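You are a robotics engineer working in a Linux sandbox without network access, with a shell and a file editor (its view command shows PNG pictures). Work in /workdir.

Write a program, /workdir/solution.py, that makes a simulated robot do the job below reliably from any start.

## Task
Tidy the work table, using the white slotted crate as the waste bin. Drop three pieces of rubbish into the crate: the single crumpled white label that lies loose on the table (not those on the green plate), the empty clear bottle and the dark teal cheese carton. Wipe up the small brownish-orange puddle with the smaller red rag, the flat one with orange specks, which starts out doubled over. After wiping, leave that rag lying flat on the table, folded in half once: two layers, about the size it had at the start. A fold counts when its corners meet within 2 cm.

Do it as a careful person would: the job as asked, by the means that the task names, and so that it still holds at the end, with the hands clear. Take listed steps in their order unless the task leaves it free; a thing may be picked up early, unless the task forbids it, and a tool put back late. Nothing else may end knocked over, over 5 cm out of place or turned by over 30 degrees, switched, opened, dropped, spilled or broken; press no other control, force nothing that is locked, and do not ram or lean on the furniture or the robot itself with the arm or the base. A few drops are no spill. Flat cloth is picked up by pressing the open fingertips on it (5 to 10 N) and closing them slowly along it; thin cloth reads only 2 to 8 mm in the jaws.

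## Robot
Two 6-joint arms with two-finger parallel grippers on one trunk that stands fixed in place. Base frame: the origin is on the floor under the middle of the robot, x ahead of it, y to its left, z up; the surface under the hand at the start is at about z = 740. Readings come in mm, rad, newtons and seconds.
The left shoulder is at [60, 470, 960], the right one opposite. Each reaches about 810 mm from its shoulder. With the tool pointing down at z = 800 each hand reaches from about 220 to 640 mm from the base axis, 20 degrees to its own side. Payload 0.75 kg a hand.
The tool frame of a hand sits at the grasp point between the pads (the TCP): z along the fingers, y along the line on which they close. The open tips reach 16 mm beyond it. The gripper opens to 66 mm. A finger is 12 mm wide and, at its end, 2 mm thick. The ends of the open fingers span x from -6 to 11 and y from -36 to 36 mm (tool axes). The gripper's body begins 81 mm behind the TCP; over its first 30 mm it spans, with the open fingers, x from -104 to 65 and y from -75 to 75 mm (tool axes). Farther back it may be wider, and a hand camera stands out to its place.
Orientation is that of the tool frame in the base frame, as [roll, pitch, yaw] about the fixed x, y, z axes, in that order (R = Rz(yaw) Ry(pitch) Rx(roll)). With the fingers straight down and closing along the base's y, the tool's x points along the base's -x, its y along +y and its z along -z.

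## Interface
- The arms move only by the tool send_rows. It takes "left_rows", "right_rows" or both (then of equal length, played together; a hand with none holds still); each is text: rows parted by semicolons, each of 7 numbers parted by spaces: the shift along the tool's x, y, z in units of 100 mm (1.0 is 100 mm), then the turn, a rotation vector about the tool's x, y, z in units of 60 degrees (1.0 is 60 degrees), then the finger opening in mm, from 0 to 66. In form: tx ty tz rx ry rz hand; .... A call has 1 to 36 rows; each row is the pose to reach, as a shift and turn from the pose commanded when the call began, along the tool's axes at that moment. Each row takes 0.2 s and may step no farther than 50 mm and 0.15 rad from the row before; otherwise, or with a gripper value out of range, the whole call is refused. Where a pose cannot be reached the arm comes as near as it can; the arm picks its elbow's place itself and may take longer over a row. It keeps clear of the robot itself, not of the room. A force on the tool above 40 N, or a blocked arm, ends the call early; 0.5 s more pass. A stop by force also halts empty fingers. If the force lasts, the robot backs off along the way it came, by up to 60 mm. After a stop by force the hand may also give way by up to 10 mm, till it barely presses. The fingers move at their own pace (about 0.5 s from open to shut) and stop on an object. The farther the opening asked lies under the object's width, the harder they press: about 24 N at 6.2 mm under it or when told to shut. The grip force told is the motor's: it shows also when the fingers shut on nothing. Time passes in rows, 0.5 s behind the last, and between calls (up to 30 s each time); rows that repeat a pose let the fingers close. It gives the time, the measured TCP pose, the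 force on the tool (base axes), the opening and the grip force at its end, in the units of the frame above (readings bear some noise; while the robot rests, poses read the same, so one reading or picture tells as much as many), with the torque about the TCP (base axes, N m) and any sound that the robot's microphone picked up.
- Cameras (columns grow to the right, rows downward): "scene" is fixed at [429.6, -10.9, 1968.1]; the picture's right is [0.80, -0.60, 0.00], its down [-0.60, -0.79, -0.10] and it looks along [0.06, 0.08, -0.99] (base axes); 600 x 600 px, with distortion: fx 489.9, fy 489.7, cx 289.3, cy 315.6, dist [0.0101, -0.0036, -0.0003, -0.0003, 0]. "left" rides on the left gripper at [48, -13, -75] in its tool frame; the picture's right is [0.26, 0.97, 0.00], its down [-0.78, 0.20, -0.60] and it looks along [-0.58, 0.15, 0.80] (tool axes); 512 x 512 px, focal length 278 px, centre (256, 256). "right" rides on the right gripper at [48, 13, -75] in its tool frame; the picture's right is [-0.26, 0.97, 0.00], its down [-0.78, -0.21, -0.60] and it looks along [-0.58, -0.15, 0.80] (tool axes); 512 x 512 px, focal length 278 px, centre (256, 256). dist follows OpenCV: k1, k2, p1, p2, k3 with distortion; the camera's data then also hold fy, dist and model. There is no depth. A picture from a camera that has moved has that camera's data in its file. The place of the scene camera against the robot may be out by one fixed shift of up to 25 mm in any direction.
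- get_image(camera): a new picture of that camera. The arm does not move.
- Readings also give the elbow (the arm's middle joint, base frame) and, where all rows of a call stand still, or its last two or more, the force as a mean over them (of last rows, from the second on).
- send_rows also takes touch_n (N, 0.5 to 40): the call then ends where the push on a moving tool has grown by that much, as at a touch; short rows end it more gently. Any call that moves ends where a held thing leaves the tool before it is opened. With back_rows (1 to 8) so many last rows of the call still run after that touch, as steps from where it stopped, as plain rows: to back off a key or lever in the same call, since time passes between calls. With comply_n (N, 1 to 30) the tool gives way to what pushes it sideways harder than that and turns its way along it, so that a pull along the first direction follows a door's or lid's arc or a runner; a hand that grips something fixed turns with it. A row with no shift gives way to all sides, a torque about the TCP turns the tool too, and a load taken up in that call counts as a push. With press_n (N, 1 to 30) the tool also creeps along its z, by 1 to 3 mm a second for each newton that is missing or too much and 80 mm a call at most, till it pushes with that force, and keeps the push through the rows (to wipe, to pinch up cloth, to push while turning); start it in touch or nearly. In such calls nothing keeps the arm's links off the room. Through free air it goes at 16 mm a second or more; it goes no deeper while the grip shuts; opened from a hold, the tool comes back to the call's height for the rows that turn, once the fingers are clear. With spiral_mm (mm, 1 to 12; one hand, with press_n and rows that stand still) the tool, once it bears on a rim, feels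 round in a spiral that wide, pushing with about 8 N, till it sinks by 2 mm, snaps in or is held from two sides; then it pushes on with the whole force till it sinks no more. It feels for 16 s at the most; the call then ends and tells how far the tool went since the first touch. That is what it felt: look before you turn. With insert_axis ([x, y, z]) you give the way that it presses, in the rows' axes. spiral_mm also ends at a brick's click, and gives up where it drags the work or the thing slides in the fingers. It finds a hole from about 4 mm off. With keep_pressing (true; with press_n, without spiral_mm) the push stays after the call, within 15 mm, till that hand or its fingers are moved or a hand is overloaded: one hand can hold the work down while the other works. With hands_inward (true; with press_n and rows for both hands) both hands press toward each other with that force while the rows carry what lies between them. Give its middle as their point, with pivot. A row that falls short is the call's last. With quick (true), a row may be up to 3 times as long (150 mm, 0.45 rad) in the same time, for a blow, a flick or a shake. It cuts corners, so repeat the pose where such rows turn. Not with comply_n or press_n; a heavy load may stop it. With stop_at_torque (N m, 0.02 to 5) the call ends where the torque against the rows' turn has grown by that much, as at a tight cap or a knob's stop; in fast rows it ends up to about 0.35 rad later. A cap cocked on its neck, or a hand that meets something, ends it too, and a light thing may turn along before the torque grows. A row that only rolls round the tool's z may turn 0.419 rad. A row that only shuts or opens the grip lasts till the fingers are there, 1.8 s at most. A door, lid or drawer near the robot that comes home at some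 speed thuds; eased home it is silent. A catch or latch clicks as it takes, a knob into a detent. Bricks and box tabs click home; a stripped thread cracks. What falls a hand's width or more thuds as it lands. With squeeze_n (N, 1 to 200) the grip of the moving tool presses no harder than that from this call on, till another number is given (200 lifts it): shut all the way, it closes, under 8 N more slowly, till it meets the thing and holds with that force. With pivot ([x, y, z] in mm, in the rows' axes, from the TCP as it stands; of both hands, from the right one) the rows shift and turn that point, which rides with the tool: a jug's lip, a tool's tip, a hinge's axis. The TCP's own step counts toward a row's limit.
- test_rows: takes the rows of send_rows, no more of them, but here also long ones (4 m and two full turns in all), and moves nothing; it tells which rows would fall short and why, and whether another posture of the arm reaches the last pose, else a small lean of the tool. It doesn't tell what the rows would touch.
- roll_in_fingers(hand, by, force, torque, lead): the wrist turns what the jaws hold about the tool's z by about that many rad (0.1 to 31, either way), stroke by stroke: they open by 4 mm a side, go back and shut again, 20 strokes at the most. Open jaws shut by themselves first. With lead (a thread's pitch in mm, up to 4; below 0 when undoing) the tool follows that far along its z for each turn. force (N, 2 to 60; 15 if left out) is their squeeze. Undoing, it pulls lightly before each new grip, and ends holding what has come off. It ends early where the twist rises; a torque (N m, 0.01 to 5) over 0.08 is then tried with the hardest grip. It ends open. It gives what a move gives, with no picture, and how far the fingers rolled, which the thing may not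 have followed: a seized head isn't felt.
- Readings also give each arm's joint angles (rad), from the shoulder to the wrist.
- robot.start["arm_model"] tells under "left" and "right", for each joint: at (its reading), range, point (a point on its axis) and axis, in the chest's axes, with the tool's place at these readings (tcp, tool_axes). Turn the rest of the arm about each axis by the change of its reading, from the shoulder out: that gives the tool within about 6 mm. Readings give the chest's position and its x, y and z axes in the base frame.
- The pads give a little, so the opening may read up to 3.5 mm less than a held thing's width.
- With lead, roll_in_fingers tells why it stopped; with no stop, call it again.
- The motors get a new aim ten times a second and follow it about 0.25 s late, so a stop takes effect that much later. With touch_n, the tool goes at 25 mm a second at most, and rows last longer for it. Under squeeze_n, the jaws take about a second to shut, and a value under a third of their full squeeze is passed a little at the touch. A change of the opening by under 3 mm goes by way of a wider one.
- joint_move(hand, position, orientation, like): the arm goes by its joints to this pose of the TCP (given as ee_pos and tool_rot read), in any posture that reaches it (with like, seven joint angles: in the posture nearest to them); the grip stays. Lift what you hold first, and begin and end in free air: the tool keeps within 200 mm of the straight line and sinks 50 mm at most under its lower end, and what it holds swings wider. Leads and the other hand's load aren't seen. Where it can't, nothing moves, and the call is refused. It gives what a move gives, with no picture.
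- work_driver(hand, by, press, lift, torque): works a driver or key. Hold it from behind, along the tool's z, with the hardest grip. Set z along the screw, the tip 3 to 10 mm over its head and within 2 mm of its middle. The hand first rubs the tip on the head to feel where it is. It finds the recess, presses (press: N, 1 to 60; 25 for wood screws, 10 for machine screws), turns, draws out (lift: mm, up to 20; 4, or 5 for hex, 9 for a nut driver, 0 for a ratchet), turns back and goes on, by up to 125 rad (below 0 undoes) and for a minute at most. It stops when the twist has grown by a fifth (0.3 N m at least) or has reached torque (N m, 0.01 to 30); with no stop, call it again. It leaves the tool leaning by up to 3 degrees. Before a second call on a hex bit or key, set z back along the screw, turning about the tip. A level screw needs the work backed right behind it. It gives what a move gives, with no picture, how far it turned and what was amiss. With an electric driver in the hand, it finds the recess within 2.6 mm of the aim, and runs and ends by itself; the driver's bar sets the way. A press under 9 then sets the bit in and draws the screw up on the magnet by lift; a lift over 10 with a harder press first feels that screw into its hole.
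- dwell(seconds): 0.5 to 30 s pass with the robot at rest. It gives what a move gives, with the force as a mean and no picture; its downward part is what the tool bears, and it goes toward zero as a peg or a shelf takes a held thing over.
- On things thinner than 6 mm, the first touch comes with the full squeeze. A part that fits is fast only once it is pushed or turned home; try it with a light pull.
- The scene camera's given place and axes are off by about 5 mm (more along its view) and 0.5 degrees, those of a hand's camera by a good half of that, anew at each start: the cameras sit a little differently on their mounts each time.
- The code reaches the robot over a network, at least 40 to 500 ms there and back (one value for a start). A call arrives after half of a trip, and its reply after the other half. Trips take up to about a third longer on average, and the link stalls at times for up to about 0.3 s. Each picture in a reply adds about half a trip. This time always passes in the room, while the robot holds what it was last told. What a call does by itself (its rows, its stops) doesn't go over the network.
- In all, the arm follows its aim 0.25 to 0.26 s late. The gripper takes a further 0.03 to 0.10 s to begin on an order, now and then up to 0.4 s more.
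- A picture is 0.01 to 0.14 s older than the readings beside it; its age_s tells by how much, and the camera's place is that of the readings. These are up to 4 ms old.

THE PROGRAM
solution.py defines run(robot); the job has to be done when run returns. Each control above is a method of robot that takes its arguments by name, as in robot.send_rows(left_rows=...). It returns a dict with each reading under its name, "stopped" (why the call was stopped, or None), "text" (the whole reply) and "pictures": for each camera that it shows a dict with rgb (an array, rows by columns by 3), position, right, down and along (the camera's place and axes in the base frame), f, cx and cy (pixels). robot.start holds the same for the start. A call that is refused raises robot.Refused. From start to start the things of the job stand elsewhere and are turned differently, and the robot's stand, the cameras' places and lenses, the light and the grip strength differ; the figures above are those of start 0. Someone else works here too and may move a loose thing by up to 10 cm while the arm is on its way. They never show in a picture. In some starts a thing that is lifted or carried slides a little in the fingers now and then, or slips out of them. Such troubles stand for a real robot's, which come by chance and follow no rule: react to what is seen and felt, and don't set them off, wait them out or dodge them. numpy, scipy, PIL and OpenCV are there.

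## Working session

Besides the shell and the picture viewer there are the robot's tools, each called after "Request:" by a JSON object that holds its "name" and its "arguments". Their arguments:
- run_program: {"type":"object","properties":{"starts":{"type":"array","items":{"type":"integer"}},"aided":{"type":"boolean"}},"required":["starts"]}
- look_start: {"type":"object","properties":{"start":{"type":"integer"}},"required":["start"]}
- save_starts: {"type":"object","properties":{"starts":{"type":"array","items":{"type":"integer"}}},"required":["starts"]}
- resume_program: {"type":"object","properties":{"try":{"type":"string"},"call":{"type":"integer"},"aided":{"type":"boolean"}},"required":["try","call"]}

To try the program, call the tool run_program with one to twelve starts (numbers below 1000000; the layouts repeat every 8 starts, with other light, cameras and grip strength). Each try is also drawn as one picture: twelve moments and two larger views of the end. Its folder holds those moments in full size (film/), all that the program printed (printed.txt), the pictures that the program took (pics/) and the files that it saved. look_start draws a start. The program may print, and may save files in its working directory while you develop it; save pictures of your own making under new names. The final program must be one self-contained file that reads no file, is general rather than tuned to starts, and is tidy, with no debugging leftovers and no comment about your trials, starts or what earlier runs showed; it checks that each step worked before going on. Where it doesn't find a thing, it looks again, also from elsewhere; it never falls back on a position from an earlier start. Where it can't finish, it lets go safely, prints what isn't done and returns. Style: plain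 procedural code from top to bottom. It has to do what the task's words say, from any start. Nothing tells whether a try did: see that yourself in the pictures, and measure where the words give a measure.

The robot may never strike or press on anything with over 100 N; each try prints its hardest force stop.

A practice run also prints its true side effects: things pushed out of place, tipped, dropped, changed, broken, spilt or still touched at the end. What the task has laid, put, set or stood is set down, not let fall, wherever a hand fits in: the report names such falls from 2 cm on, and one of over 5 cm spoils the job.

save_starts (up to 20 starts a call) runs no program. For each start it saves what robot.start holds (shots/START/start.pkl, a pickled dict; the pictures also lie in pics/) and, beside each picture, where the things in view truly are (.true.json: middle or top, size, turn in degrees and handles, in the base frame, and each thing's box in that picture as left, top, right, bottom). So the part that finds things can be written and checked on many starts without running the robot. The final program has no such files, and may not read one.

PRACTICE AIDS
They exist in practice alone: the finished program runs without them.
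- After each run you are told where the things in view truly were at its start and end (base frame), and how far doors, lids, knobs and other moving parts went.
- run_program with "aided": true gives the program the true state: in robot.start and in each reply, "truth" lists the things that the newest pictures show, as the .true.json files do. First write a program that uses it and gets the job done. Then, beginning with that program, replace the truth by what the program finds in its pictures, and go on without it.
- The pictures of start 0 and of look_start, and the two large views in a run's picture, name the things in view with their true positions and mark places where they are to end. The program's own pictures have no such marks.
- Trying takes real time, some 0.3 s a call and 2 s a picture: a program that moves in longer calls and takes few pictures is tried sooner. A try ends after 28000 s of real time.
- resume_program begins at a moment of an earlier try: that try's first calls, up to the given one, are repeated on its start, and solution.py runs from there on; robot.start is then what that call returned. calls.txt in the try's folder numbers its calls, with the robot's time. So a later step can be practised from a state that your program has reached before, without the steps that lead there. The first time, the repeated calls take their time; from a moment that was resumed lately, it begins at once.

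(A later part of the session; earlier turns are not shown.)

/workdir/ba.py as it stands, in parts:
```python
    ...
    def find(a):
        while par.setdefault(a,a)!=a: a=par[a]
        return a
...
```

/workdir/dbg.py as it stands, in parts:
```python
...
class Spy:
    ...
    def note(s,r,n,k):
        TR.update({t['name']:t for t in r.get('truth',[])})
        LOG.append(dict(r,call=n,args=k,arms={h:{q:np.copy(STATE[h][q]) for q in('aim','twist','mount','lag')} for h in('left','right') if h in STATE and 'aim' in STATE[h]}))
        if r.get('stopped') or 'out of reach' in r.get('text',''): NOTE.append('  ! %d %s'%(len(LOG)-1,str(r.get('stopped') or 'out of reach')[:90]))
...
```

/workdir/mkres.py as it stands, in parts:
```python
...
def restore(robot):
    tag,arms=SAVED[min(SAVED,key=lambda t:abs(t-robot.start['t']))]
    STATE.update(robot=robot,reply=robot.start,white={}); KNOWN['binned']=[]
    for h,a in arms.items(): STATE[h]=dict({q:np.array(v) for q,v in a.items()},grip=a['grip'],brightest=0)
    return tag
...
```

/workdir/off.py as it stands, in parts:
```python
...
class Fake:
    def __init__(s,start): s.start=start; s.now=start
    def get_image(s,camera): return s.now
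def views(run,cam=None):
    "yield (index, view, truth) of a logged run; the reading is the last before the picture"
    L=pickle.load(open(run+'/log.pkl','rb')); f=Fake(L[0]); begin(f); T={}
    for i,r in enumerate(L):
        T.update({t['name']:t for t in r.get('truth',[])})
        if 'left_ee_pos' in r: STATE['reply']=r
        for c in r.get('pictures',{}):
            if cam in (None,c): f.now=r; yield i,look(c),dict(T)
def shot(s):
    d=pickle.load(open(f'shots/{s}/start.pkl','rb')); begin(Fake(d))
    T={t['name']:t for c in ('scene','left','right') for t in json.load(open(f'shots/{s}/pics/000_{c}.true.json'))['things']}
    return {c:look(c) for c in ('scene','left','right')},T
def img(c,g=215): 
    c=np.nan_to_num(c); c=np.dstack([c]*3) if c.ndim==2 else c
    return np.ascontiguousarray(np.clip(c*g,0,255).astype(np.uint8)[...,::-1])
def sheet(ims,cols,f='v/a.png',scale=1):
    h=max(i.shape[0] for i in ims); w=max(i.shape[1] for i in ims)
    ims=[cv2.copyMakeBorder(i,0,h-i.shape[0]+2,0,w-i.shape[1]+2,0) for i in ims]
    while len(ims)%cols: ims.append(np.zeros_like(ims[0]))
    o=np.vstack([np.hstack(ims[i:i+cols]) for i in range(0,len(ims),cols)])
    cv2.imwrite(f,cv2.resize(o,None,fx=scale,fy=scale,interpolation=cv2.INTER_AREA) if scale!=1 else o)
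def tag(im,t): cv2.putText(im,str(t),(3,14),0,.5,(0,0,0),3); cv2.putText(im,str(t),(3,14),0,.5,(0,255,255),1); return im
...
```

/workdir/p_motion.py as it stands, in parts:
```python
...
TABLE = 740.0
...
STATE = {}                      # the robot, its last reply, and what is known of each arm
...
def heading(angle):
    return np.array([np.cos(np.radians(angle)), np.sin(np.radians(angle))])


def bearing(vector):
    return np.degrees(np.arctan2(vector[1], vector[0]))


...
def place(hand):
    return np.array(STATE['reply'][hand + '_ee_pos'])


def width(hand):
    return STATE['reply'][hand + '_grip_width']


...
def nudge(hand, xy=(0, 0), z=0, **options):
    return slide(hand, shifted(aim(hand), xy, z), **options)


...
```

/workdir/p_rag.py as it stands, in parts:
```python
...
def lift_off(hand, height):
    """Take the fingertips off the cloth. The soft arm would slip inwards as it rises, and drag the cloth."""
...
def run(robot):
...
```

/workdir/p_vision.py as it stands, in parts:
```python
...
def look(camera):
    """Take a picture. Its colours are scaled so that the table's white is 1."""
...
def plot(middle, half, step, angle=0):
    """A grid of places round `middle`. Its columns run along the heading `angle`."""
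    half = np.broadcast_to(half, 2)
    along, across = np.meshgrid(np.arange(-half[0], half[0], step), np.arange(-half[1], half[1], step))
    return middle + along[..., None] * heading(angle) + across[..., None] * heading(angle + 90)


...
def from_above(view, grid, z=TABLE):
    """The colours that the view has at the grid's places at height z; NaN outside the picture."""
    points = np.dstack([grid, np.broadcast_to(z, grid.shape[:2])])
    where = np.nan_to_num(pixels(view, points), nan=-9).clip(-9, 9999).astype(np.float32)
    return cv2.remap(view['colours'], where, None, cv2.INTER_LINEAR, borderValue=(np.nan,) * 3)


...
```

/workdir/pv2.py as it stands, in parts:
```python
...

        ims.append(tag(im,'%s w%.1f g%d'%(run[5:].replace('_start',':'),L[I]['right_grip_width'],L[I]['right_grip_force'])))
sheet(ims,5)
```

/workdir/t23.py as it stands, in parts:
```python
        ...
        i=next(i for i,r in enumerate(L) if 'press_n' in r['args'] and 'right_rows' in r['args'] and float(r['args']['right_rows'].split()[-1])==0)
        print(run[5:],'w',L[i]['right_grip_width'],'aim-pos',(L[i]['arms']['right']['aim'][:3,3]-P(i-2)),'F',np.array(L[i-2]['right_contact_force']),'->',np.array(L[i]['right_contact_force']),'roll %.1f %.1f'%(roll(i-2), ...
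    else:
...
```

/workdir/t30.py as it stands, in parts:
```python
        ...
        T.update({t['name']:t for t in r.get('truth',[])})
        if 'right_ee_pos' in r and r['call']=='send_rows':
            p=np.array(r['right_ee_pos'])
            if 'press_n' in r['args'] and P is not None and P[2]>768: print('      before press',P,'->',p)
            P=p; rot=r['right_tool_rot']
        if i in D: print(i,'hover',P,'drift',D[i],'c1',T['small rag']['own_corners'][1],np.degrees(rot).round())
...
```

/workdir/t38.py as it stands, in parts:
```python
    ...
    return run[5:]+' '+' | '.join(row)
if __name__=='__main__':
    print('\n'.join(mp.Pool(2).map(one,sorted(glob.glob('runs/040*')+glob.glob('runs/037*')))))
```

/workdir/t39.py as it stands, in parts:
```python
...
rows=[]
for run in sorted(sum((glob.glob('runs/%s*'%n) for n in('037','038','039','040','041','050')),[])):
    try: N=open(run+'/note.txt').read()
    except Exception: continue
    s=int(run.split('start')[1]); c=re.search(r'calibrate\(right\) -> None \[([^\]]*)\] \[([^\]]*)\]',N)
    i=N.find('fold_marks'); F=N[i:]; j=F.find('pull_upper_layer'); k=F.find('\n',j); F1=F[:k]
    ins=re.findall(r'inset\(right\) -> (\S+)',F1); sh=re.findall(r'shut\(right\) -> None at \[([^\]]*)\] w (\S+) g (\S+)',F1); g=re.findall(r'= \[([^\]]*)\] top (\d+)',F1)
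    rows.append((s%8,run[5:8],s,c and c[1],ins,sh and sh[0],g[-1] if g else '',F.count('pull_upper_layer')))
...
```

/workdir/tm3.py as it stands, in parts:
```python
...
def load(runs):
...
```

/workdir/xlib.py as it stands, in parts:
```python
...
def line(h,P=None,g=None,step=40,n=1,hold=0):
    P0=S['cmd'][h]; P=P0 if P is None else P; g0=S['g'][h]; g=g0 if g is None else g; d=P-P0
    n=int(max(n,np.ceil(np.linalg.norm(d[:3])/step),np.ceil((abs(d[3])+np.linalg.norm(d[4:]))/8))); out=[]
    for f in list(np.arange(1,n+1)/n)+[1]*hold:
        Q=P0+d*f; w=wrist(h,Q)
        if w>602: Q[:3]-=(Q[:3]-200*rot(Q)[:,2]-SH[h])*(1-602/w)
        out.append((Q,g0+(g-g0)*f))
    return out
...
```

View /workdir/v/a.png

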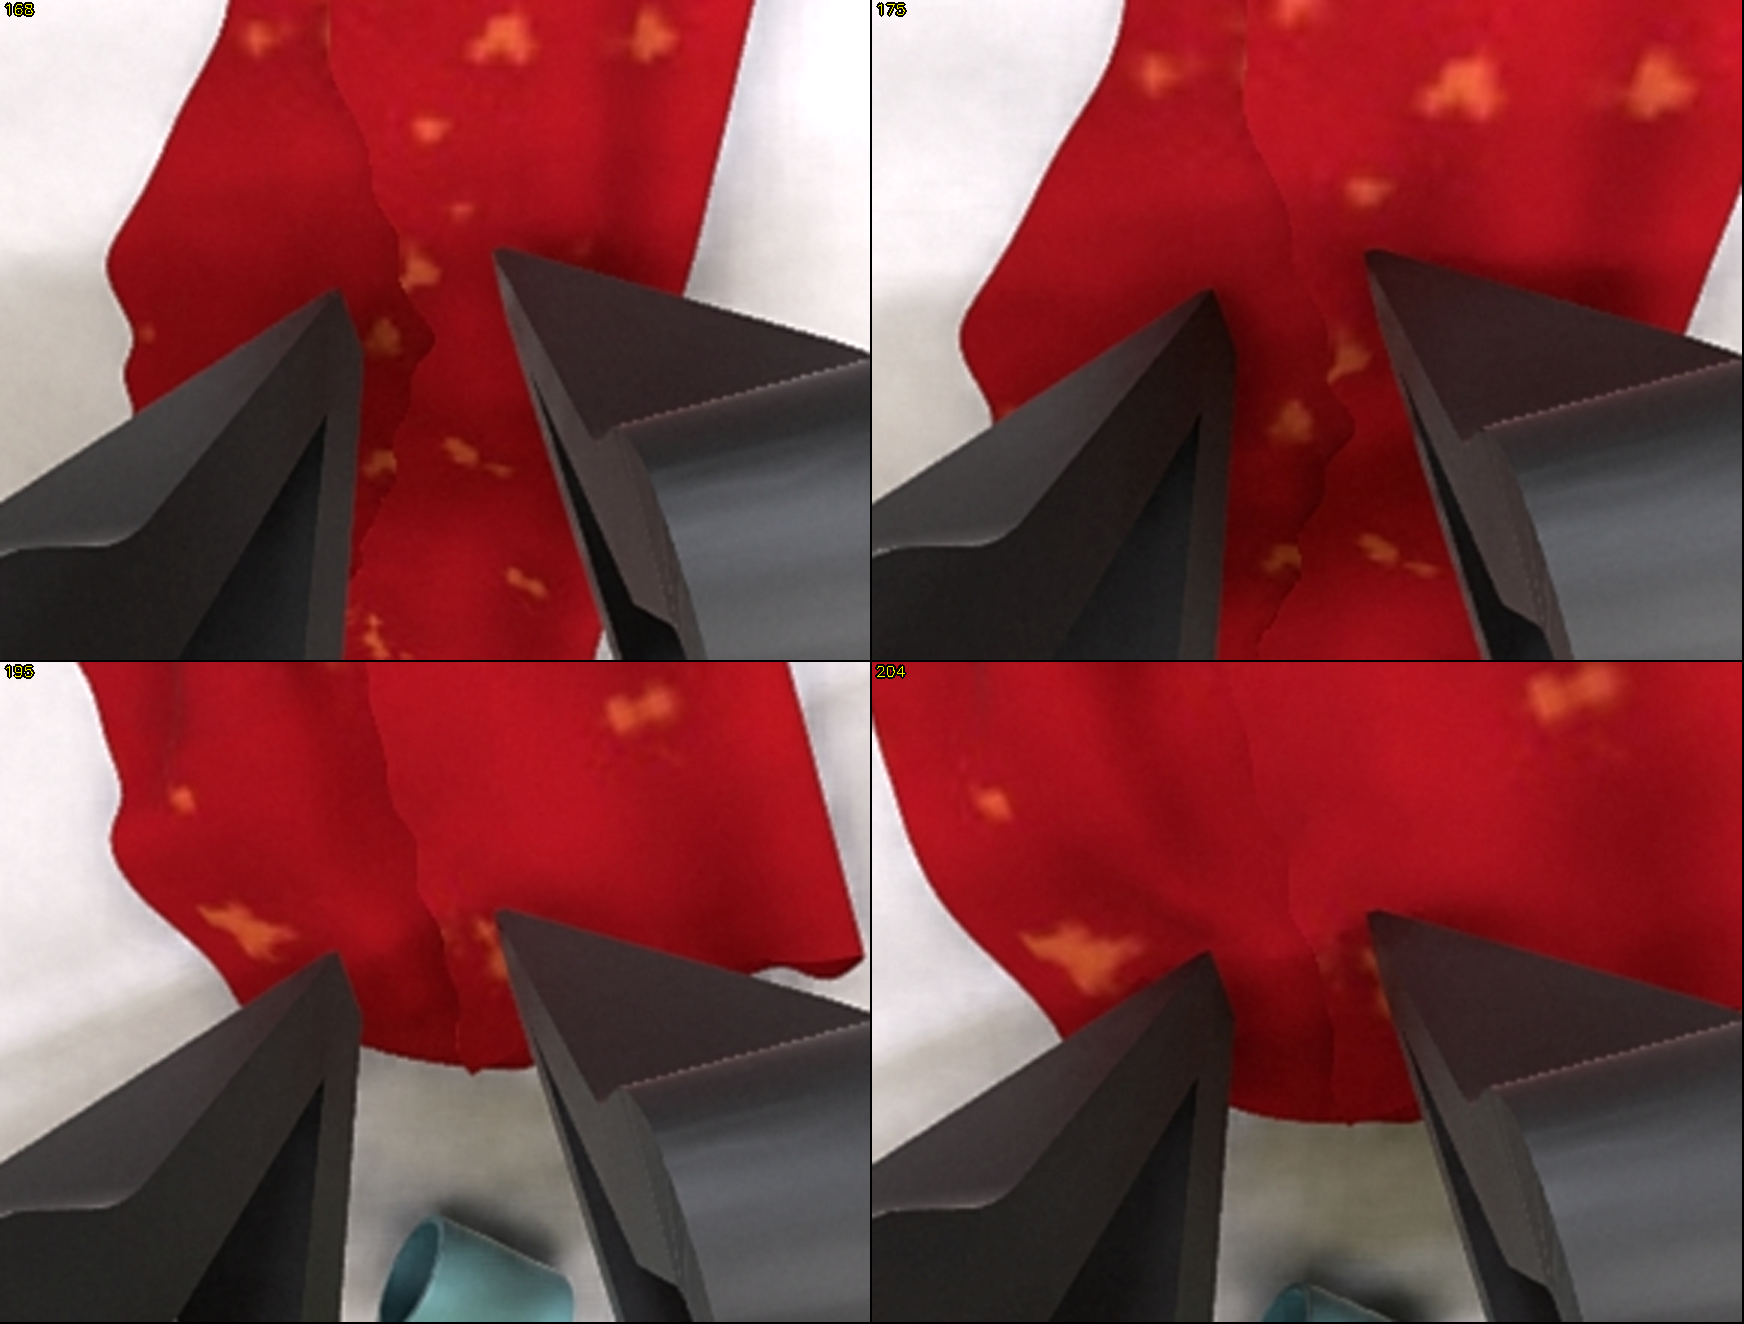

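```bash
cd /workdir && cat > t40.py <<'E'
from off import *
import re,multiprocessing as mp
def one(run):
    try: N=open(run+'/note.txt').read(); L=pickle.load(open(run+'/log.pkl','rb'))
    except Exception: return []
    s=int(run.split('start')[1]); out=[]; F=N[N.find('fold_marks'):]
    prev=re.search(r'= \[([^\]]*)\] top',F)[1]
    for n,blk in enumerate(F.split('pull_upper_layer')[:-1][:8 if s==165 else 1]):
        m=re.search(r'(\d+) t\d+ shut\(right\)',blk)
        if not m: continue
        i=int(m[1]); j=i
        while L[j]['call']!='get_image': j-=1
        a,b=L[j-1],L[i]; ins=re.findall(r'inset\(right\) -> (\S+)',blk)
        R=Rotation.from_euler('xyz',a['right_tool_rot']).as_matrix(); R=a['arms']['right']['twist']@R; R2=a['arms']['right']['twist']@Rotation.from_euler('xyz',b['right_tool_rot']).as_matrix()
        res=re.search(r'= \[([^\]]*)\] top',F.split('pull_upper_layer')[n+1])[1]
        d=np.subtract(b['right_ee_pos'],a['right_ee_pos'])
        out.append('L%d %s_%d #%d at %s roll %4.1f>%4.1f pitch %4.1f F %s>%s d %s w %.1f g %2.0f inset %s -> %s'%(s%8,run[5:8],s,n,np.round(a['right_ee_pos']).astype(int),np.degrees(np.arcsin(R[2,1])),np.degrees(np.arcsin(R2[2,1])),np.degrees(np.arcsin(R[2,0])),np.round(a['right_contact_force']@R).astype(int),np.round(b['right_contact_force']@R).astype(int),(d@R).round(1),b['right_grip_width'],b['right_grip_force'],ins[-1:] and ins[-1],res))
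    return out
if __name__=='__main__':
    print('\n'.join(sorted(sum(mp.Pool(2).map(one,sum((glob.glob('runs/%s*'%n) for n in('037','038','039','040','041','050')),[])),[]))))
E
python t40.py | sed 's/  */ /g'
```

```text
(no output)
```

```bash
cd /workdir && sed -n '/fold_marks/,$p' runs/040_start165/note.txt | cut -c1-170 | head -24; grep -c pull_upper runs/050_start189/note.txt
```

```text
140 t280 fold_marks() -> seen [22. 37.] TRUE [ 21.  -9.  14. -30.] = [23. 33.] top 751 open 0.67
144 t288 drift() -> [ 0. -3.] 
150 t299 inset(right) -> 10.5 
150 t299 land(right) -> True 
151 t303 shut(right 3) -> None at [ 316.3 -219.2  758.1] w 1.6 g 32.9
159 t316 pull_upper_layer(right) -> 1 TRUE [ 19. -10.  20. -29.] = [21. 36.] top 752 open 0.64
163 t321 seek(right find_rag) -> {middle=[ 319.7 -233.3] long=210.0 short=92.7 angle=359.2 z=743.0} [ 321 -225  743]
163 t321 marks_now() -> seen [21. 39.] TRUE [ 19. -10.  20. -29.] = [21. 36.] top 752 open 0.64
167 t331 drift() -> [ 2.  -2.5] 
173 t342 inset(right) -> 11.5 
178 t348 drift() -> [ 2.5 -2.5] 
184 t359 inset(right) -> 10.8 
184 t359 land(right) -> True 
185 t364 shut(right 3) -> None at [ 335.1 -237.2  758. ] w 1.6 g 33.3
194 t377 pull_upper_layer(right) -> 1 TRUE [ 16. -10.  25. -25.] = [20. 38.] top 757 open 0.55
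198 t383 seek(right find_rag) -> {middle=[ 309.4 -253.1] long=209.9 short=84.9 angle=354.8 z=743.0} [ 311 -245  744]
198 t383 marks_now() -> seen [17. 23.] TRUE [ 16. -10.  25. -25.] = [20. 38.] top 757 open 0.55
202 t393 drift() -> [ 0.5 -5. ] 
208 t403 inset(right) -> 13.7 
213 t410 drift() -> [-1.  -8.5] 
223 t426 inset(right) -> 8.8 
223 t426 land(right) -> True 
224 t430 shut(right 3) -> None at [ 268.3 -265.3  758.3] w 1.8 g 29.1
230 t441 pull_upper_layer(right) -> 2 TRUE [ 15.  -9.  24. -26.] = [18. 38.] top 755 open 0.55
1
```

```bash
cd /workdir && sed -i "s/shut\\\\(right\\\\)'/shut\\\\(right'/" t40.py && python t40.py | sed 's/  */ /g'
```

```text
L0 037_104 #0 at [ 315 -222 759] roll -3.2>-3.2 pitch -0.2 F [ 4 -4 -11]>[ 7 -6 -7] d [-1.4 1.3 0.5] w 1.4 g 24 inset [] -> 12. 9.
L0 038_112 #0 at [ 315 -224 759] roll -3.3>-3.1 pitch 0.0 F [ 3 -4 -12]>[ 1 -2 -8] d [-1.2 1.6 0.1] w 0.5 g 33 inset [] -> 12. 12.
L0 038_120 #0 at [ 313 -220 759] roll -3.2>-3.0 pitch -0.2 F [ 7 -7 -9]>[ 0 1 -10] d [-1.2 1.6 0.6] w 0.8 g 32 inset [] -> 12. 6.
L0 040_160 #0 at [ 316 -225 759] roll -3.0>-3.0 pitch -0.2 F [ 5 -5 -12]>[ 3 -2 -9] d [-1.6 1.2 0.3] w 1.1 g 26 inset 9.1 -> 14. 10.
L0 041_168 #0 at [ 313 -221 759] roll -1.5>-1.3 pitch -0.1 F [ 6 -5 -12]>[ 7 -7 -11] d [-1.3 2. 0. ] w 1.5 g 17 inset 11.0 -> 13. 9.
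L0 050_184 #0 at [ 313 -224 759] roll -0.2> 0.0 pitch -0.3 F [ 5 -4 -10]>[ 5 -5 -11] d [-1.3 1.8 0.2] w 1.5 g 24 inset 13.3 -> 12. 8.
L1 037_105 #0 at [ 318 -170 759] roll -3.4>-3.0 pitch -0.3 F [ 4 -6 -9]>[ 1 -1 -11] d [-1.4 1.7 0.5] w 1.1 g 29 inset [] -> 12. 8.
L1 038_113 #0 at [ 317 -169 759] roll -3.4>-3.0 pitch -0.2 F [ 8 -8 -9]>[ 4 -5 -11] d [-1.3 1.5 0.7] w 1.5 g 25 inset [] -> 13. 9.
L1 039_129 #0 at [ 319 -170 759] roll -3.3>-3.0 pitch -0.3 F [ 8 -6 -8]>[ 3 -3 -11] d [-2. 1.6 0.5] w 1.3 g 18 inset 8.3 -> 14. 14.
L1 040_161 #0 at [ 313 -170 759] roll -3.3>-3.3 pitch -0.4 F [ 6 -5 -9]>[ 12 -10 -10] d [-0.9 1.4 1.1] w 1.0 g 34 inset 9.7 -> 14. 8.
L1 041_169 #0 at [ 317 -169 759] roll -1.8>-1.5 pitch 0.1 F [ 8 -8 -9]>[ 6 -6 -9] d [-1.5 1.9 0.3] w 0.9 g 21 inset 11.1 -> 26. 6.
L2 037_106 #0 at [ 306 -164 760] roll -3.1>-3.1 pitch -0.1 F [ 4 -9 -11]>[ 7 -10 -8] d [-1.1 1.3 0.8] w 0.8 g 33 inset [] -> 12. 10.
L2 038_114 #0 at [ 309 -172 760] roll -3.5>-2.9 pitch -0.1 F [ 6 -7 -9]>[ 4 -5 -9] d [-1.6 2.3 0.7] w 1.1 g 32 inset [] -> 13. 11.
L2 038_122 #0 at [ 307 -170 760] roll -3.3>-3.0 pitch -0.5 F [ 7 -9 -10]>[ 8 -9 -8] d [-1.4 1.7 0.4] w 1.1 g 33 inset [] -> 14. 12.
L2 040_162 #0 at [ 310 -168 760] roll -3.3>-2.9 pitch -0.3 F [ 6 -8 -8]>[ 5 -5 -9] d [-0.8 1. 0.7] w 0.8 g 27 inset 8.8 -> 14. 17.
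L2 041_170 #0 at [ 309 -169 759] roll -1.8>-1.3 pitch -0.2 F [ 8 -10 -12]>[ 8 -8 -10] d [-1. 2.3 0.1] w 1.4 g 23 inset 11.0 -> 16. 11.
L3 037_107 #0 at [ 314 -221 760] roll -3.1>-2.8 pitch -0.3 F [ 5 -4 -10]>[ 0 0 -9] d [-1.7 0.6 0.5] w 0.9 g 33 inset [] -> 14. 9.
L3 038_115 #0 at [ 316 -221 760] roll -3.1>-3.0 pitch -0.2 F [ 6 -5 -9]>[ 6 -4 -9] d [-1.3 1.4 0.5] w 1.3 g 22 inset [] -> 11. 5.
L3 040_163 #0 at [ 317 -224 760] roll -3.2>-2.7 pitch -0.2 F [ 4 -5 -9]>[ 5 -4 -10] d [-1.7 2.3 0.6] w 1.2 g 33 inset 10.1 -> 13. 13.
L3 041_171 #0 at [ 316 -219 760] roll -1.8>-1.5 pitch -0.2 F [ 6 -8 -9]>[ 4 -4 -11] d [-1.8 0.7 0.5] w 1.8 g 1 inset 10.9 -> 20. 27.
L4 037_108 #0 at [299 -71 761] roll -4.8>-4.3 pitch -0.0 F [ 9 -8 -8]>[ 11 -11 -7] d [-1.9 1.5 1. ] w 1.3 g 23 inset [] -> 21. 36.
L4 038_116 #0 at [316 -74 760] roll -4.7>-4.5 pitch -0.3 F [ 5 -5 -9]>[ 1 -2 -10] d [-2. 1.1 1.1] w 0.0 g 25 inset [] -> 21. 40.
L4 038_124 #0 at [292 -77 761] roll -4.9>-4.7 pitch -0.2 F [ 7 -5 -9]>[ 6 -6 -9] d [-1.6 -0.4 1.6] w 1.8 g 33 inset [] -> 21. 37.
L4 039_132 #0 at [314 -73 760] roll -4.6>-4.1 pitch -0.5 F [ 6 -10 -9]>[ 3 -7 -9] d [-1.8 2.7 0.8] w 1.6 g 0 inset 8.4 -> 25. 35.
L4 039_140 #0 at [312 -70 760] roll -4.7>-4.1 pitch -0.5 F [ 6 -8 -8]>[ 6 -9 -9] d [-1.3 2. 0.6] w 1.4 g 26 inset 9.8 -> 24. 5.
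L4 039_148 #0 at [308 -74 760] roll -4.7>-4.2 pitch -0.3 F [ 8 -13 -9]>[ 3 -4 -8] d [-2. 2.4 1.1] w 1.3 g 28 inset 8.6 -> 13. 6.
L4 039_156 #0 at [301 -80 760] roll -4.6>-4.4 pitch -0.6 F [ 6 -7 -7]>[ 0 -2 -11] d [-1.4 0.9 0.9] w 1.2 g 33 inset 9.7 -> 17. 17.
L4 040_164 #0 at [312 -67 760] roll -3.2>-3.0 pitch -0.3 F [ 8 -11 -9]>[ 5 -7 -9] d [-1.2 1.7 0.4] w 1.4 g 17 inset 10.4 -> 14. 8.
L4 041_172 #0 at [300 -71 760] roll -3.1>-3.0 pitch -0.3 F [ 9 -10 -8]>[ 5 -6 -9] d [-1.2 0.8 1. ] w 1.3 g 33 inset 10.9 -> 15. 22.
L4 050_188 #0 at [313 -69 760] roll -1.7>-1.6 pitch -0.5 F [ 9 -11 -10]>[ 6 -7 -9] d [-2.2 1.5 0.4] w 1.4 g 0 inset 12.7 -> 21. 35.
L5 037_109 #0 at [ 313 -219 759] roll -3.3>-3.2 pitch -0.3 F [ 6 -6 -9]>[ 1 -2 -9] d [-2. 0. 0.6] w 1.4 g 0 inset [] -> 20. 35.
L5 038_117 #0 at [ 315 -224 759] roll -3.4>-3.0 pitch 0.1 F [ 7 -5 -9]>[ 7 -5 -7] d [-2.1 1.9 0.3] w 1.2 g 33 inset [] -> 12. 6.
L5 040_165 #0 at [ 316 -220 758] roll -3.3>-3.0 pitch -0.1 F [ 4 -4 -10]>[ 1 0 -10] d [-0.8 1.2 0.3] w 1.6 g 33 inset 10.5 -> 21. 36.
L5 040_165 #1 at [ 333 -238 759] roll -3.4>-3.1 pitch 0.0 F [ 4 -5 -9]>[ 9 -10 -8] d [-2.2 0.9 0.6] w 1.6 g 33 inset 10.8 -> 20. 38.
L5 040_165 #2 at [ 267 -266 759] roll -3.3>-3.1 pitch -0.4 F [ 5 -3 -11]>[ 8 -7 -12] d [-1.4 0.4 0.3] w 1.8 g 29 inset 8.8 -> 18. 38.
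L5 040_165 #3 at [ 386 -269 759] roll -4.7>-4.3 pitch 0.1 F [ 8 -8 -8]>[-1 0 -9] d [-1.9 1.1 0.8] w 1.8 g 33 inset 9.4 -> 19. 36.
L5 040_165 #4 at [ 387 -273 759] roll -5.1>-5.1 pitch 0.3 F [ 7 -6 -9]>[ 4 -5 -9] d [-1.3 0.8 0.8] w 1.8 g 33 inset 8.8 -> 19. 33.
L5 040_165 #5 at [ 275 -260 759] roll -5.2>-5.3 pitch -0.2 F [ 5 -4 -10]>[ 6 -7 -8] d [-1.7 0.4 0.7] w 2.1 g 33 inset 10.3 -> 17. 35.
L5 040_165 #6 at [ 362 -266 759] roll -5.1>-4.9 pitch 0.4 F [ 6 -10 -9]>[ 5 -10 -8] d [-1.4 1.4 0.7] w 1.8 g 33 inset 9.3 -> 18. 31.
L5 040_165 #7 at [ 364 -269 759] roll -5.1>-4.9 pitch 0.2 F [ 5 -7 -8]>[ 5 -9 -8] d [-1. 1.8 0.3] w 1.8 g 33 inset 9.1 -> 18. 29.
L5 041_173 #0 at [ 316 -220 758] roll -1.7>-1.5 pitch -0.1 F [ 5 -5 -9]>[ 2 0 -10] d [-1.4 1.6 0.3] w 1.5 g 18 inset 11.3 -> 13. 5.
L5 050_189 #0 at [ 313 -221 758] roll -0.4> 0.0 pitch -0.3 F [ 4 -3 -11]>[ 6 -5 -10] d [-1.9 1.4 0.2] w 1.2 g 27 inset 11.8 -> 14. 4.
L6 037_110 #0 at [ 315 -172 759] roll -3.1>-3.0 pitch -0.4 F [ 6 -5 -9]>[ 3 -5 -10] d [-2.3 0.5 0.4] w 1.6 g 0 inset [] -> 19. 36.
L6 038_118 #0 at [ 315 -175 759] roll -3.1>-2.9 pitch -0.4 F [ 5 -4 -9]>[10 -7 -9] d [-1.3 0.9 0.9] w 0.3 g 33 inset [] -> 11. 6.
L6 039_134 #0 at [ 316 -173 759] roll -3.1>-2.9 pitch -0.1 F [ 8 -7 -10]>[ 8 -8 -8] d [-1.4 1.7 0.6] w 1.2 g 28 inset 9.5 -> 13. 6.
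L6 040_166 #0 at [ 315 -170 760] roll -3.3>-2.8 pitch -0.2 F [ 7 -6 -9]>[ 2 -1 -10] d [-2.1 1.9 0.8] w 1.1 g 20 inset 10.7 -> 13. 7.
L6 050_190 #0 at [ 318 -177 759] roll -0.2> 0.1 pitch -0.4 F [ 6 -5 -9]>[ 9 -7 -10] d [-2. 1.6 0.5] w 1.3 g 25 inset 13.3 -> 12. 16.
L7 037_111 #0 at [ 322 -226 758] roll -3.2>-3.1 pitch -0.3 F [ 6 -3 -9]>[ 2 -2 -9] d [-1.9 1.5 0.1] w 1.4 g 24 inset [] -> 15. 12.
L7 038_119 #0 at [ 320 -229 758] roll -3.4>-3.3 pitch -0.2 F [ 6 -5 -9]>[ 3 -3 -10] d [-1.5 0.5 0.5] w 0.0 g 26 inset [] -> 21. 35.
L7 039_127 #0 at [ 320 -226 758] roll -3.2>-3.2 pitch -0.6 F [ 7 -2 -9]>[10 -4 -9] d [-1.2 1.4 0.3] w 1.3 g 25 inset 8.6 -> 15. 18.
L7 040_167 #0 at [ 320 -222 758] roll -3.5>-3.2 pitch -0.2 F [ 8 -5 -8]>[ 3 -2 -10] d [-1.3 0.9 0.3] w 1.3 g 33 inset 10.0 -> 14. 16.
L7 040_175 #0 at [ 317 -225 758] roll -3.4>-3.3 pitch -0.5 F [ 7 -4 -10]>[10 -5 -8] d [-1.1 1.7 0.7] w 1.1 g 22 inset 9.4 -> 22. 13.
L7 040_183 #0 at [ 323 -223 758] roll -3.4>-3.0 pitch 0.1 F [ 4 -5 -9]>[ 6 -5 -9] d [-2. 1.9 0.5] w 1.4 g 20 inset 10.2 -> 13. 6.
```

```bash
cd /workdir && cat mkres.py mkfold.py mk.sh; python - <<'E'
import pickle
L=pickle.load(open('runs/040_start165/log.pkl','rb'))
for i in range(118,153): print(i,L[i]['call'][:4],L[i].get('right_ee_pos'),L[i].get('right_grip_width'),{k:v for k,v in L[i]['args'].items() if k=='press_n'},[ (t['name'],{k:v for k,v in t.items() if k not in('name','box','own_corners','centre','size','corners')}) for t in L[i].get('truth',[]) if 'small rag' in t['name']] if i in(118,140) else '')
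E
ls -d runs/05*
```

```text
# usage: mkres.py body.py run:k [run:k ...] -> solution.py that restores the program's state after call k (picked by the resumed time)
import pickle,sys,os,numpy as np
from scipy.spatial.transform import Rotation as R
S={}
for a in sys.argv[2:]:
    run,k=a.split(':'); k=int(k); L=pickle.load(open('runs/'+run+'/log.pkl','rb')); arms={}
    for h in('left','right'):
        arms[h]={q:np.array(v).tolist() for q,v in L[k+1]['arms'][h].items()}
        arms[h]['shoulder']=np.add(L[0]['chest position'],L[0]['arm_model'][h]['point'][1]).tolist()
        p=L[0]['pictures'][h]; C=np.eye(4); C[:3,:3]=np.transpose([p['right'],p['down'],p['along']]); C[:3,3]=p['position']; P=np.eye(4); P[:3,:3]=R.from_euler('xyz',L[0][h+'_tool_rot']).as_matrix(); P[:3,3]=L[0][h+'_ee_pos']; arms[h]['in_camera']=(np.linalg.inv(C)@P).tolist()
        g=[float(r['args'][h+'_rows'].split()[-1]) for r in L[:k+1] if h+'_rows' in r['args']]; arms[h]['grip']=g[-1] if g else 66
    S[L[k]['t']]=(a,arms)
head='''

SAVED=%r
def restore(robot):
    tag,arms=SAVED[min(SAVED,key=lambda t:abs(t-robot.start['t']))]
    STATE.update(robot=robot,reply=robot.start,white={}); KNOWN['binned']=[]
    for h,a in arms.items(): STATE[h]=dict({q:np.array(v) for q,v in a.items()},grip=a['grip'],brightest=0)
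    return tag
'''%S
open('/tmp/head.py','w').write(head); os.system('./mk.sh dbg.py /tmp/head.py '+sys.argv[1])
# usage: mkfold.py layers run:k ... -> solution.py that goes on with fold_rag after its first pull (which held `layers`)
from off import *
import re,base64,zlib,os
F={}
for a in sys.argv[2:]:
    run='runs/'+a.split(':')[0]; f=int(re.search(r'(\d+) t\d+ fold_marks',open(run+'/note.txt').read())[1])
    for i,v,T in replay(run,'right'):
        if i==f:
            v={k:x for k,x in v.items() if k!='whole'}; m=find_rag(v,np.array(T['small rag']['centre'][:2]),235)[0]['middle']; v['colours']=np.float16(v['colours'])
            F[a]=base64.b64encode(zlib.compress(pickle.dumps((v,m,STATE['white']['right'])))).decode(); break
open('/tmp/x_fold.py','w').write('''

FIRST=%r
def _run(robot):
    import base64,zlib
    global seek,pull_upper_layer
    tag=restore(robot); KNOWN.update({'not done':{}})
    v,m,STATE['white']['right']=pickle.loads(zlib.decompress(base64.b64decode(FIRST[tag]))); v['colours']=np.float32(v['colours'])
    s,p=seek,pull_upper_layer
    def seek(*a):
        global seek; seek=s; return dict(find_rag(v,m,235)[0],view=v)
    def pull_upper_layer(*a):
        global pull_upper_layer; pull_upper_layer=p; return %s
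    try: fold_rag()
    except Trouble as t: print('TROUBLE',t)
    print(tag,' '.join(n.split('->')[1].split('] w')[-1].strip().split('open')[0] +('|' if 'marks_now' in n else '') for n in NOTE if 'marks_now' in n or 'shut(' in n or 'inset(' in n))
'''%(F,sys.argv[1]))
os.system('python mkres.py /tmp/x_fold.py '+' '.join(sys.argv[2:]))
# ./mk.sh [extra files] -> solution.py
cd /workdir; cat p_motion.py p_vision.py p_things.py p_job.py p_rag.py "$@" > solution.py; python -m pyflakes solution.py 2>/dev/null; python -c "import ast;ast.parse(open('solution.py').read())"
118 send [352.1, -164.0, 955.6] 66.0 {} [('small rag', {'top_z': 751.0, 'lies_open': 0.69})]
119 get_ None None {} 
120 send [378.7, -21.5, 963.7] 66.0 {} 
121 get_ None None {} 
122 send [375.2, -55.7, 943.5] 23.7 {} 
123 send [363.1, -61.7, 830.6] 23.7 {} 
124 send [374.1, -57.7, 783.8] 23.7 {} 
125 get_ None None {} 
126 send [364.0, -68.3, 799.1] 23.7 {} 
127 send [376.3, -61.5, 774.0] 23.7 {} 
128 send [378.9, -59.4, 758.1] 23.7 {'press_n': 4} 
129 send [379.2, -59.1, 758.1] 23.7 {'press_n': 4} 
130 get_ None None {} 
131 send [329.2, -256.1, 757.8] 23.5 {'press_n': 4} 
132 send [330.0, -255.3, 757.5] 23.7 {} 
133 send [324.8, -257.5, 788.7] 23.7 {} 
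134 send [327.1, -256.1, 958.3] 23.7 {} 
135 send [349.6, -167.1, 963.7] 65.5 {} 
136 get_ None None {} 
137 send [319.1, -230.3, 961.4] 65.5 {} 
138 get_ None None {} 
139 send [329.2, -219.8, 968.2] 65.5 {} 
140 get_ None None {} [('small rag', {'top_z': 751.0, 'lies_open': 0.67})]
141 send [316.9, -217.6, 966.0] 19.8 {} 
142 send [303.8, -218.3, 832.4] 19.8 {} 
143 send [316.1, -217.6, 786.9] 19.8 {} 
144 get_ None None {} 
145 send [299.9, -224.8, 805.9] 19.8 {} 
146 send [313.4, -222.0, 772.9] 19.8 {} 
147 send [314.6, -221.2, 763.7] 19.8 {'press_n': 3} 
148 send [315.3, -220.5, 758.5] 19.3 {'press_n': 3} 
149 send [315.5, -220.4, 758.5] 19.3 {'press_n': 3} 
150 get_ None None {} 
151 send [316.3, -219.2, 758.1] 1.6 {'press_n': 3} 
152 send [313.0, -224.1, 767.2] 1.4 {} 
runs/050_start184
runs/050_start188
runs/050_start189
runs/050_start190
runs/051_start165
runs/052_start165
runs/053_start1000
runs/053_start123453
runs/053_start2001
runs/053_start3002
runs/053_start4003
runs/053_start5004
runs/053_start6005
runs/053_start7006
runs/053_start8007
runs/053_start987652
```

```bash
cd /workdir && cat > x_cl.py <<'E'


def _run(robot):
    restore(robot); hand='right'
    look(hand)
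    for g in (16,12,8,4,0):
        nudge(hand,grip=g,rows=2,hold=2 if g==0 else 0,press_n=3); look(hand); print(g,place(hand),width(hand),STATE['reply']['right_grip_force'])
    lift_off(hand,5); look(hand); print(place(hand),width(hand),STATE['reply']['right_grip_force'])
E
python mkres.py x_cl.py 040_start165:149; sed -n 147,152p runs/040_start165/calls.txt
```

```text
147 293.9 s send_rows
148 296.3 s send_rows
149 298.8 s send_rows
150 299.1 s get_image
151 303.3 s send_rows
152 305.1 s send_rows
```

Request:
{"name": "resume_program", "arguments": {"try": "040_start165", "call": 149, "aided": true}}

```text
start 165: the program ran to its end; ended at 313 s after 13 calls; force stops 0; side effects: wiping rag is still touched; picture: runs/054_start165/film.png
truly, at the start (base frame, mm): crumpled label middle [360.0, 200.0, 742.0], its own corners [[342.0, 220.0, 740.0], [338.0, 183.0, 742.0], [378.0, 180.0, 742.0], [382.0, 216.0, 740.0]], 100% lying open; slotted crate middle [708.0, 359.0, 812.0], turned -61.0 degrees; empty bottle middle [521.0, 8.0, 817.0], turned 78.0 degrees; cheese carton middle [320.0, 100.0, 757.0], turned -90.0 degrees; small rag middle [380.0, -20.0, 742.0], its own corners [[278.0, -24.0, 740.0], [300.0, -20.0, 743.0], [465.0, -64.0, 744.0], [446.0, -92.0, 740.0]], 69% lying open; white work table top [587.0, -84.0, 740.0], turned -90.0 degrees; bottle cap middle [521.0, 8.0, 888.0], turned 78.0 degrees; glue cap middle [461.0, -271.0, 753.0], turned -57.0 degrees; paper label middle [526.0, -175.0, 750.0], its own corners [[505.0, -192.0, 756.0], [510.0, -153.0, 756.0], [548.0, -157.0, 746.0], [543.0, -197.0, 745.0]], 100% lying open; paper label middle [542.0, -142.0, 751.0], its own corners [[557.0, -165.0, 745.0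], [565.0, -126.0, 748.0], [528.0, -120.0, 762.0], [518.0, -157.0, 753.0]], 100% lying open; paper label middle [540.0, -152.0, 751.0], its own corners [[516.0, -141.0, 761.0], [552.0, -126.0, 752.0], [566.0, -163.0, 746.0], [528.0, -177.0, 749.0]], 100% lying open; paper label middle [537.0, -206.0, 748.0], its own corners [[516.0, -188.0, 753.0], [520.0, -228.0, 753.0], [559.0, -224.0, 746.0], [554.0, -184.0, 743.0]], 100% lying open; paper label middle [545.0, -219.0, 748.0], its own corners [[521.0, -204.0, 751.0], [531.0, -243.0, 753.0], [569.0, -233.0, 746.0], [559.0, -194.0, 745.0]], 100% lying open; paper label middle [554.0, -193.0, 745.0], its own corners [[566.0, -219.0, 744.0], [529.0, -205.0, 750.0], [543.0, -168.0, 746.0], [580.0, -182.0, 743.0]], 100% lying open; paper label middle [581.0, -115.0, 750.0], its own corners [[608.0, -107.0, 750.0], [573.0, -89.0, 759.0], [554.0, -123.0, 751.0], [589.0, -141.0, 743.0]], 100% lying open; paper label middle [567.0, -169.0, 746.0], its own corners [[545.0, -187.0, 746.0], [585.0, -191.0, 744.0], [589.0, -151.0, 745.0], [549.0, -148.0, 749.0]], 100% lying open
truly, at the end (base frame, mm): crumpled label middle [728.0, 382.0, 749.0], its own corners [[744.0, 364.0, 749.0], [749.0, 389.0, 745.0], [713.0, 398.0, 752.0], [707.0, 372.0, 749.0]], 74% lying open; slotted crate middle [708.0, 359.0, 812.0], turned -61.0 degrees; empty bottle middle [653.0, 298.0, 769.0], turned -90.0 degrees; cheese carton middle [767.0, 441.0, 762.0], turned 12.0 degrees; small rag middle [331.0, -221.0, 743.0], its own corners [[232.0, -231.0, 743.0], [252.0, -227.0, 751.0], [416.0, -265.0, 744.0], [395.0, -289.0, 740.0]], 63% lying open; white work table top [587.0, -84.0, 740.0], turned -90.0 degrees; glue cap middle [461.0, -271.0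, 753.0], turned -57.0 degrees; paper label middle [526.0, -175.0, 750.0], its own corners [[505.0, -192.0, 756.0], [510.0, -153.0, 756.0], [548.0, -157.0, 746.0], [543.0, -197.0, 745.0]], 100% lying open; paper label middle [537.0, -206.0, 748.0], its own corners [[516.0, -188.0, 753.0], [520.0, -228.0, 753.0], [559.0, -224.0, 746.0], [554.0, -184.0, 743.0]], 100% lying open; paper label middle [545.0, -219.0, 748.0], its own corners [[521.0, -204.0, 751.0], [531.0, -243.0, 753.0], [569.0, -233.0, 746.0], [559.0, -194.0, 745.0]], 100% lying open; paper label middle [540.0, -152.0, 751.0], its own corners [[516.0, -141.0, 761.0], [552.0, -126.0, 752.0], [566.0, -163.0, 746.0], [528.0, -177.0, 749.0]], 100% lying open; paper label middle [553.0, -232.0, 749.0], its own corners [[565.0, -207.0, 746.0], [528.0, -219.0, 752.0], [542.0, -256.0, 757.0], [578.0, -245.0, 746.0]], 100% lying open; paper label middle [542.0, -142.0, 751.0], its own corners [[557.0, -165.0, 745.0], [565.0, -126.0, 748.0], [528.0, -120.0, 762.0], [518.0, -157.0, 753.0]], 100% lying open; paper label middle [554.0, -193.0, 745.0], its own corners [[566.0, -219.0, 744.0], [529.0, -205.0, 750.0], [543.0, -168.0, 746.0], [580.0, -182.0, 743.0]], 100% lying open; paper label middle [556.0, -237.0, 748.0], its own corners [[583.0, -244.0, 744.0], [562.0, -210.0, 743.0], [529.0, -231.0, 751.0], [551.0, -265.0, 753.0]], 100% lying open; paper label middle [567.0, -169.0, 746.0], its own corners [[545.0, -187.0, 746.0], [585.0, -191.0, 744.0], [589.0, -151.0, 745.0], [549.0, -148.0, 749.0]], 100% lying open
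16 [ 315.8 -220.1  758.7] 16.3 0.4
12 [ 316.2 -219.7  758.4] 12.0 0.4
8 [ 316.8 -219.3  758.3] 7.6 0.3
4 [ 317.5 -220.1  757.9] 4.1 0.0
0 [ 317.5 -219.9  758. ] 1.2 33.0
[ 313.3 -224.6  766.3] 1.2 32.7
TRUE [ 19.  -7.  17. -27.] = [22. 32.] top 761 open 0.63 calls 14 cpu 1
```

```bash
cd /workdir && cat > cv.py <<'E'
# close-ups of a run, seen from above round the fingertips (table-fixed)
from off import *
ims=[]
for run in sys.argv[1:]:
    L=pickle.load(open('runs/'+run+'/log.pkl','rb')); shot(0); mid=None
    for i,r in enumerate(L):
        if 'right_ee_pos' in r: STATE['reply']=r
        for h,a in r.get('arms',{}).items(): STATE[h].update({k:np.copy(x) for k,x in a.items()})
        if i and 'right' in r.get('pictures',{}):
            STATE['robot'].now=r; STATE['white'].pop('right',None); v=look('right'); v['colours']=np.float32(r['pictures']['right']['rgb'])/255
            if v['position'][2]>900: continue
            if mid is None: mid=v['tcp'][:2]; a=bearing(-v['tool'][:,0])
            g=plot(mid-8*heading(a),(48,42),.2,a); c=from_above(v,g,TABLE+3); im=img(c,400)[::-1].copy()
            for k in range(0,480,50): cv2.line(im,(0,k),(8,k),(255,255,0))
            cv2.line(im,(0,210),(480,210),(255,255,0)); ims.append(tag(im,'%s %d w%.1f'%(run[:3],i,STATE['reply']['right_grip_width'])))
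sheet(ims,4)
E
python cv.py 054_start165
```

```text
AttributeError: 'dict' object has no attribute 'radians'

The above exception was the direct cause of the following exception:

Traceback (most recent call last):
  File "/workdir/cv.py", line 13, in <module>
    g=plot(mid-8*heading(a),(48,42),.2,a); c=from_above(v,g,TABLE+3); im=img(c,400)[::-1].copy()
                 ~~~~~~~^^^
  File "<string>", line 43, in heading
TypeError: loop of ufunc does not support argument 0 of type dict which has no callable radians method
```

View /workdir/v/a.png

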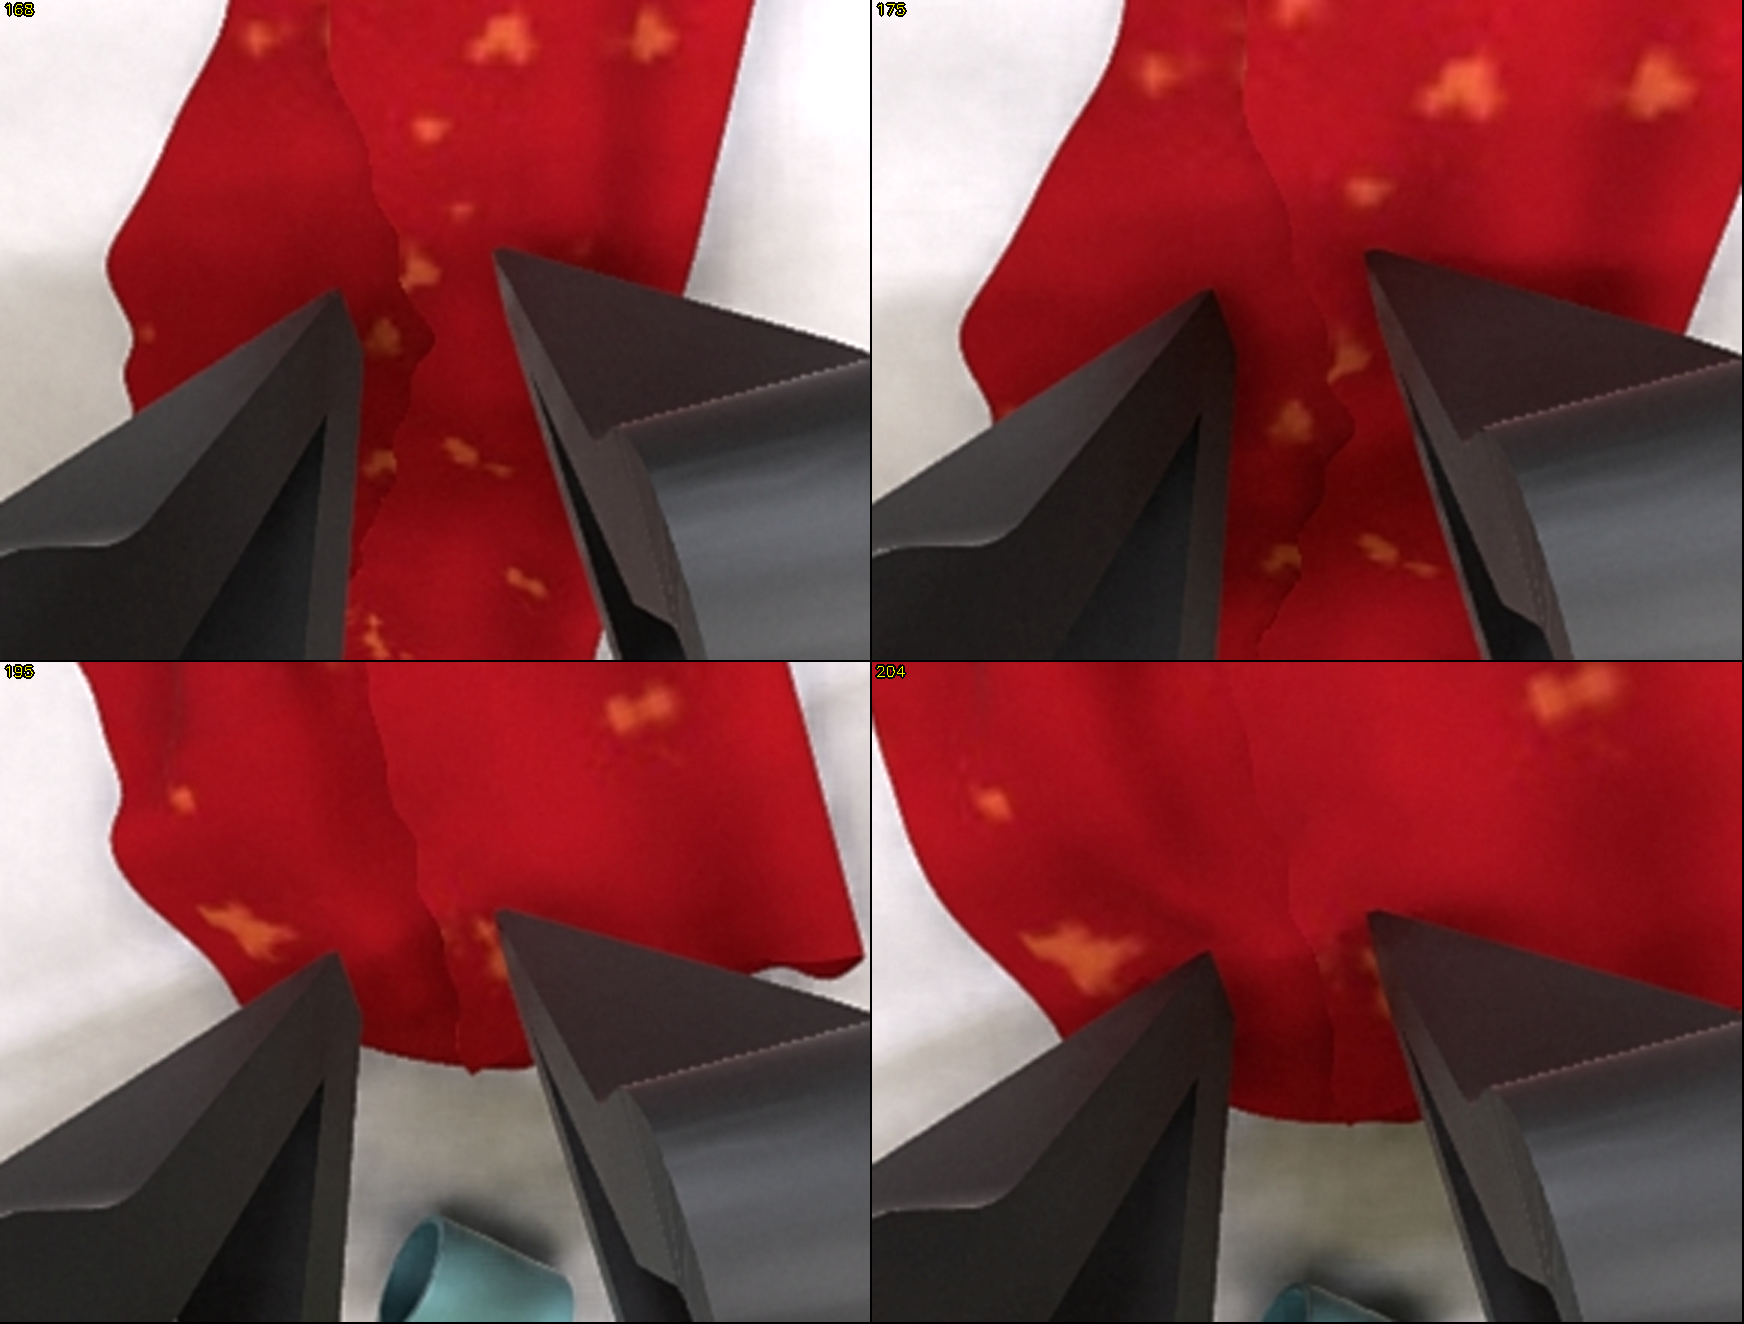

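```bash
cd /workdir && sed -i "s/for h,a in r.get('arms',{}).items(): STATE\[h\].update({k:np.copy(x) for k,x in a.items()})/for h,b in r.get('arms',{}).items(): STATE[h].update({k:np.copy(x) for k,x in b.items()})/; s/(48,42),.2,a/(48,50),.25,a/; s/(0,210),(480,210)/(0,200),(480,200)/" cv.py && python cv.py 054_start165
```

```text
(no output)
```

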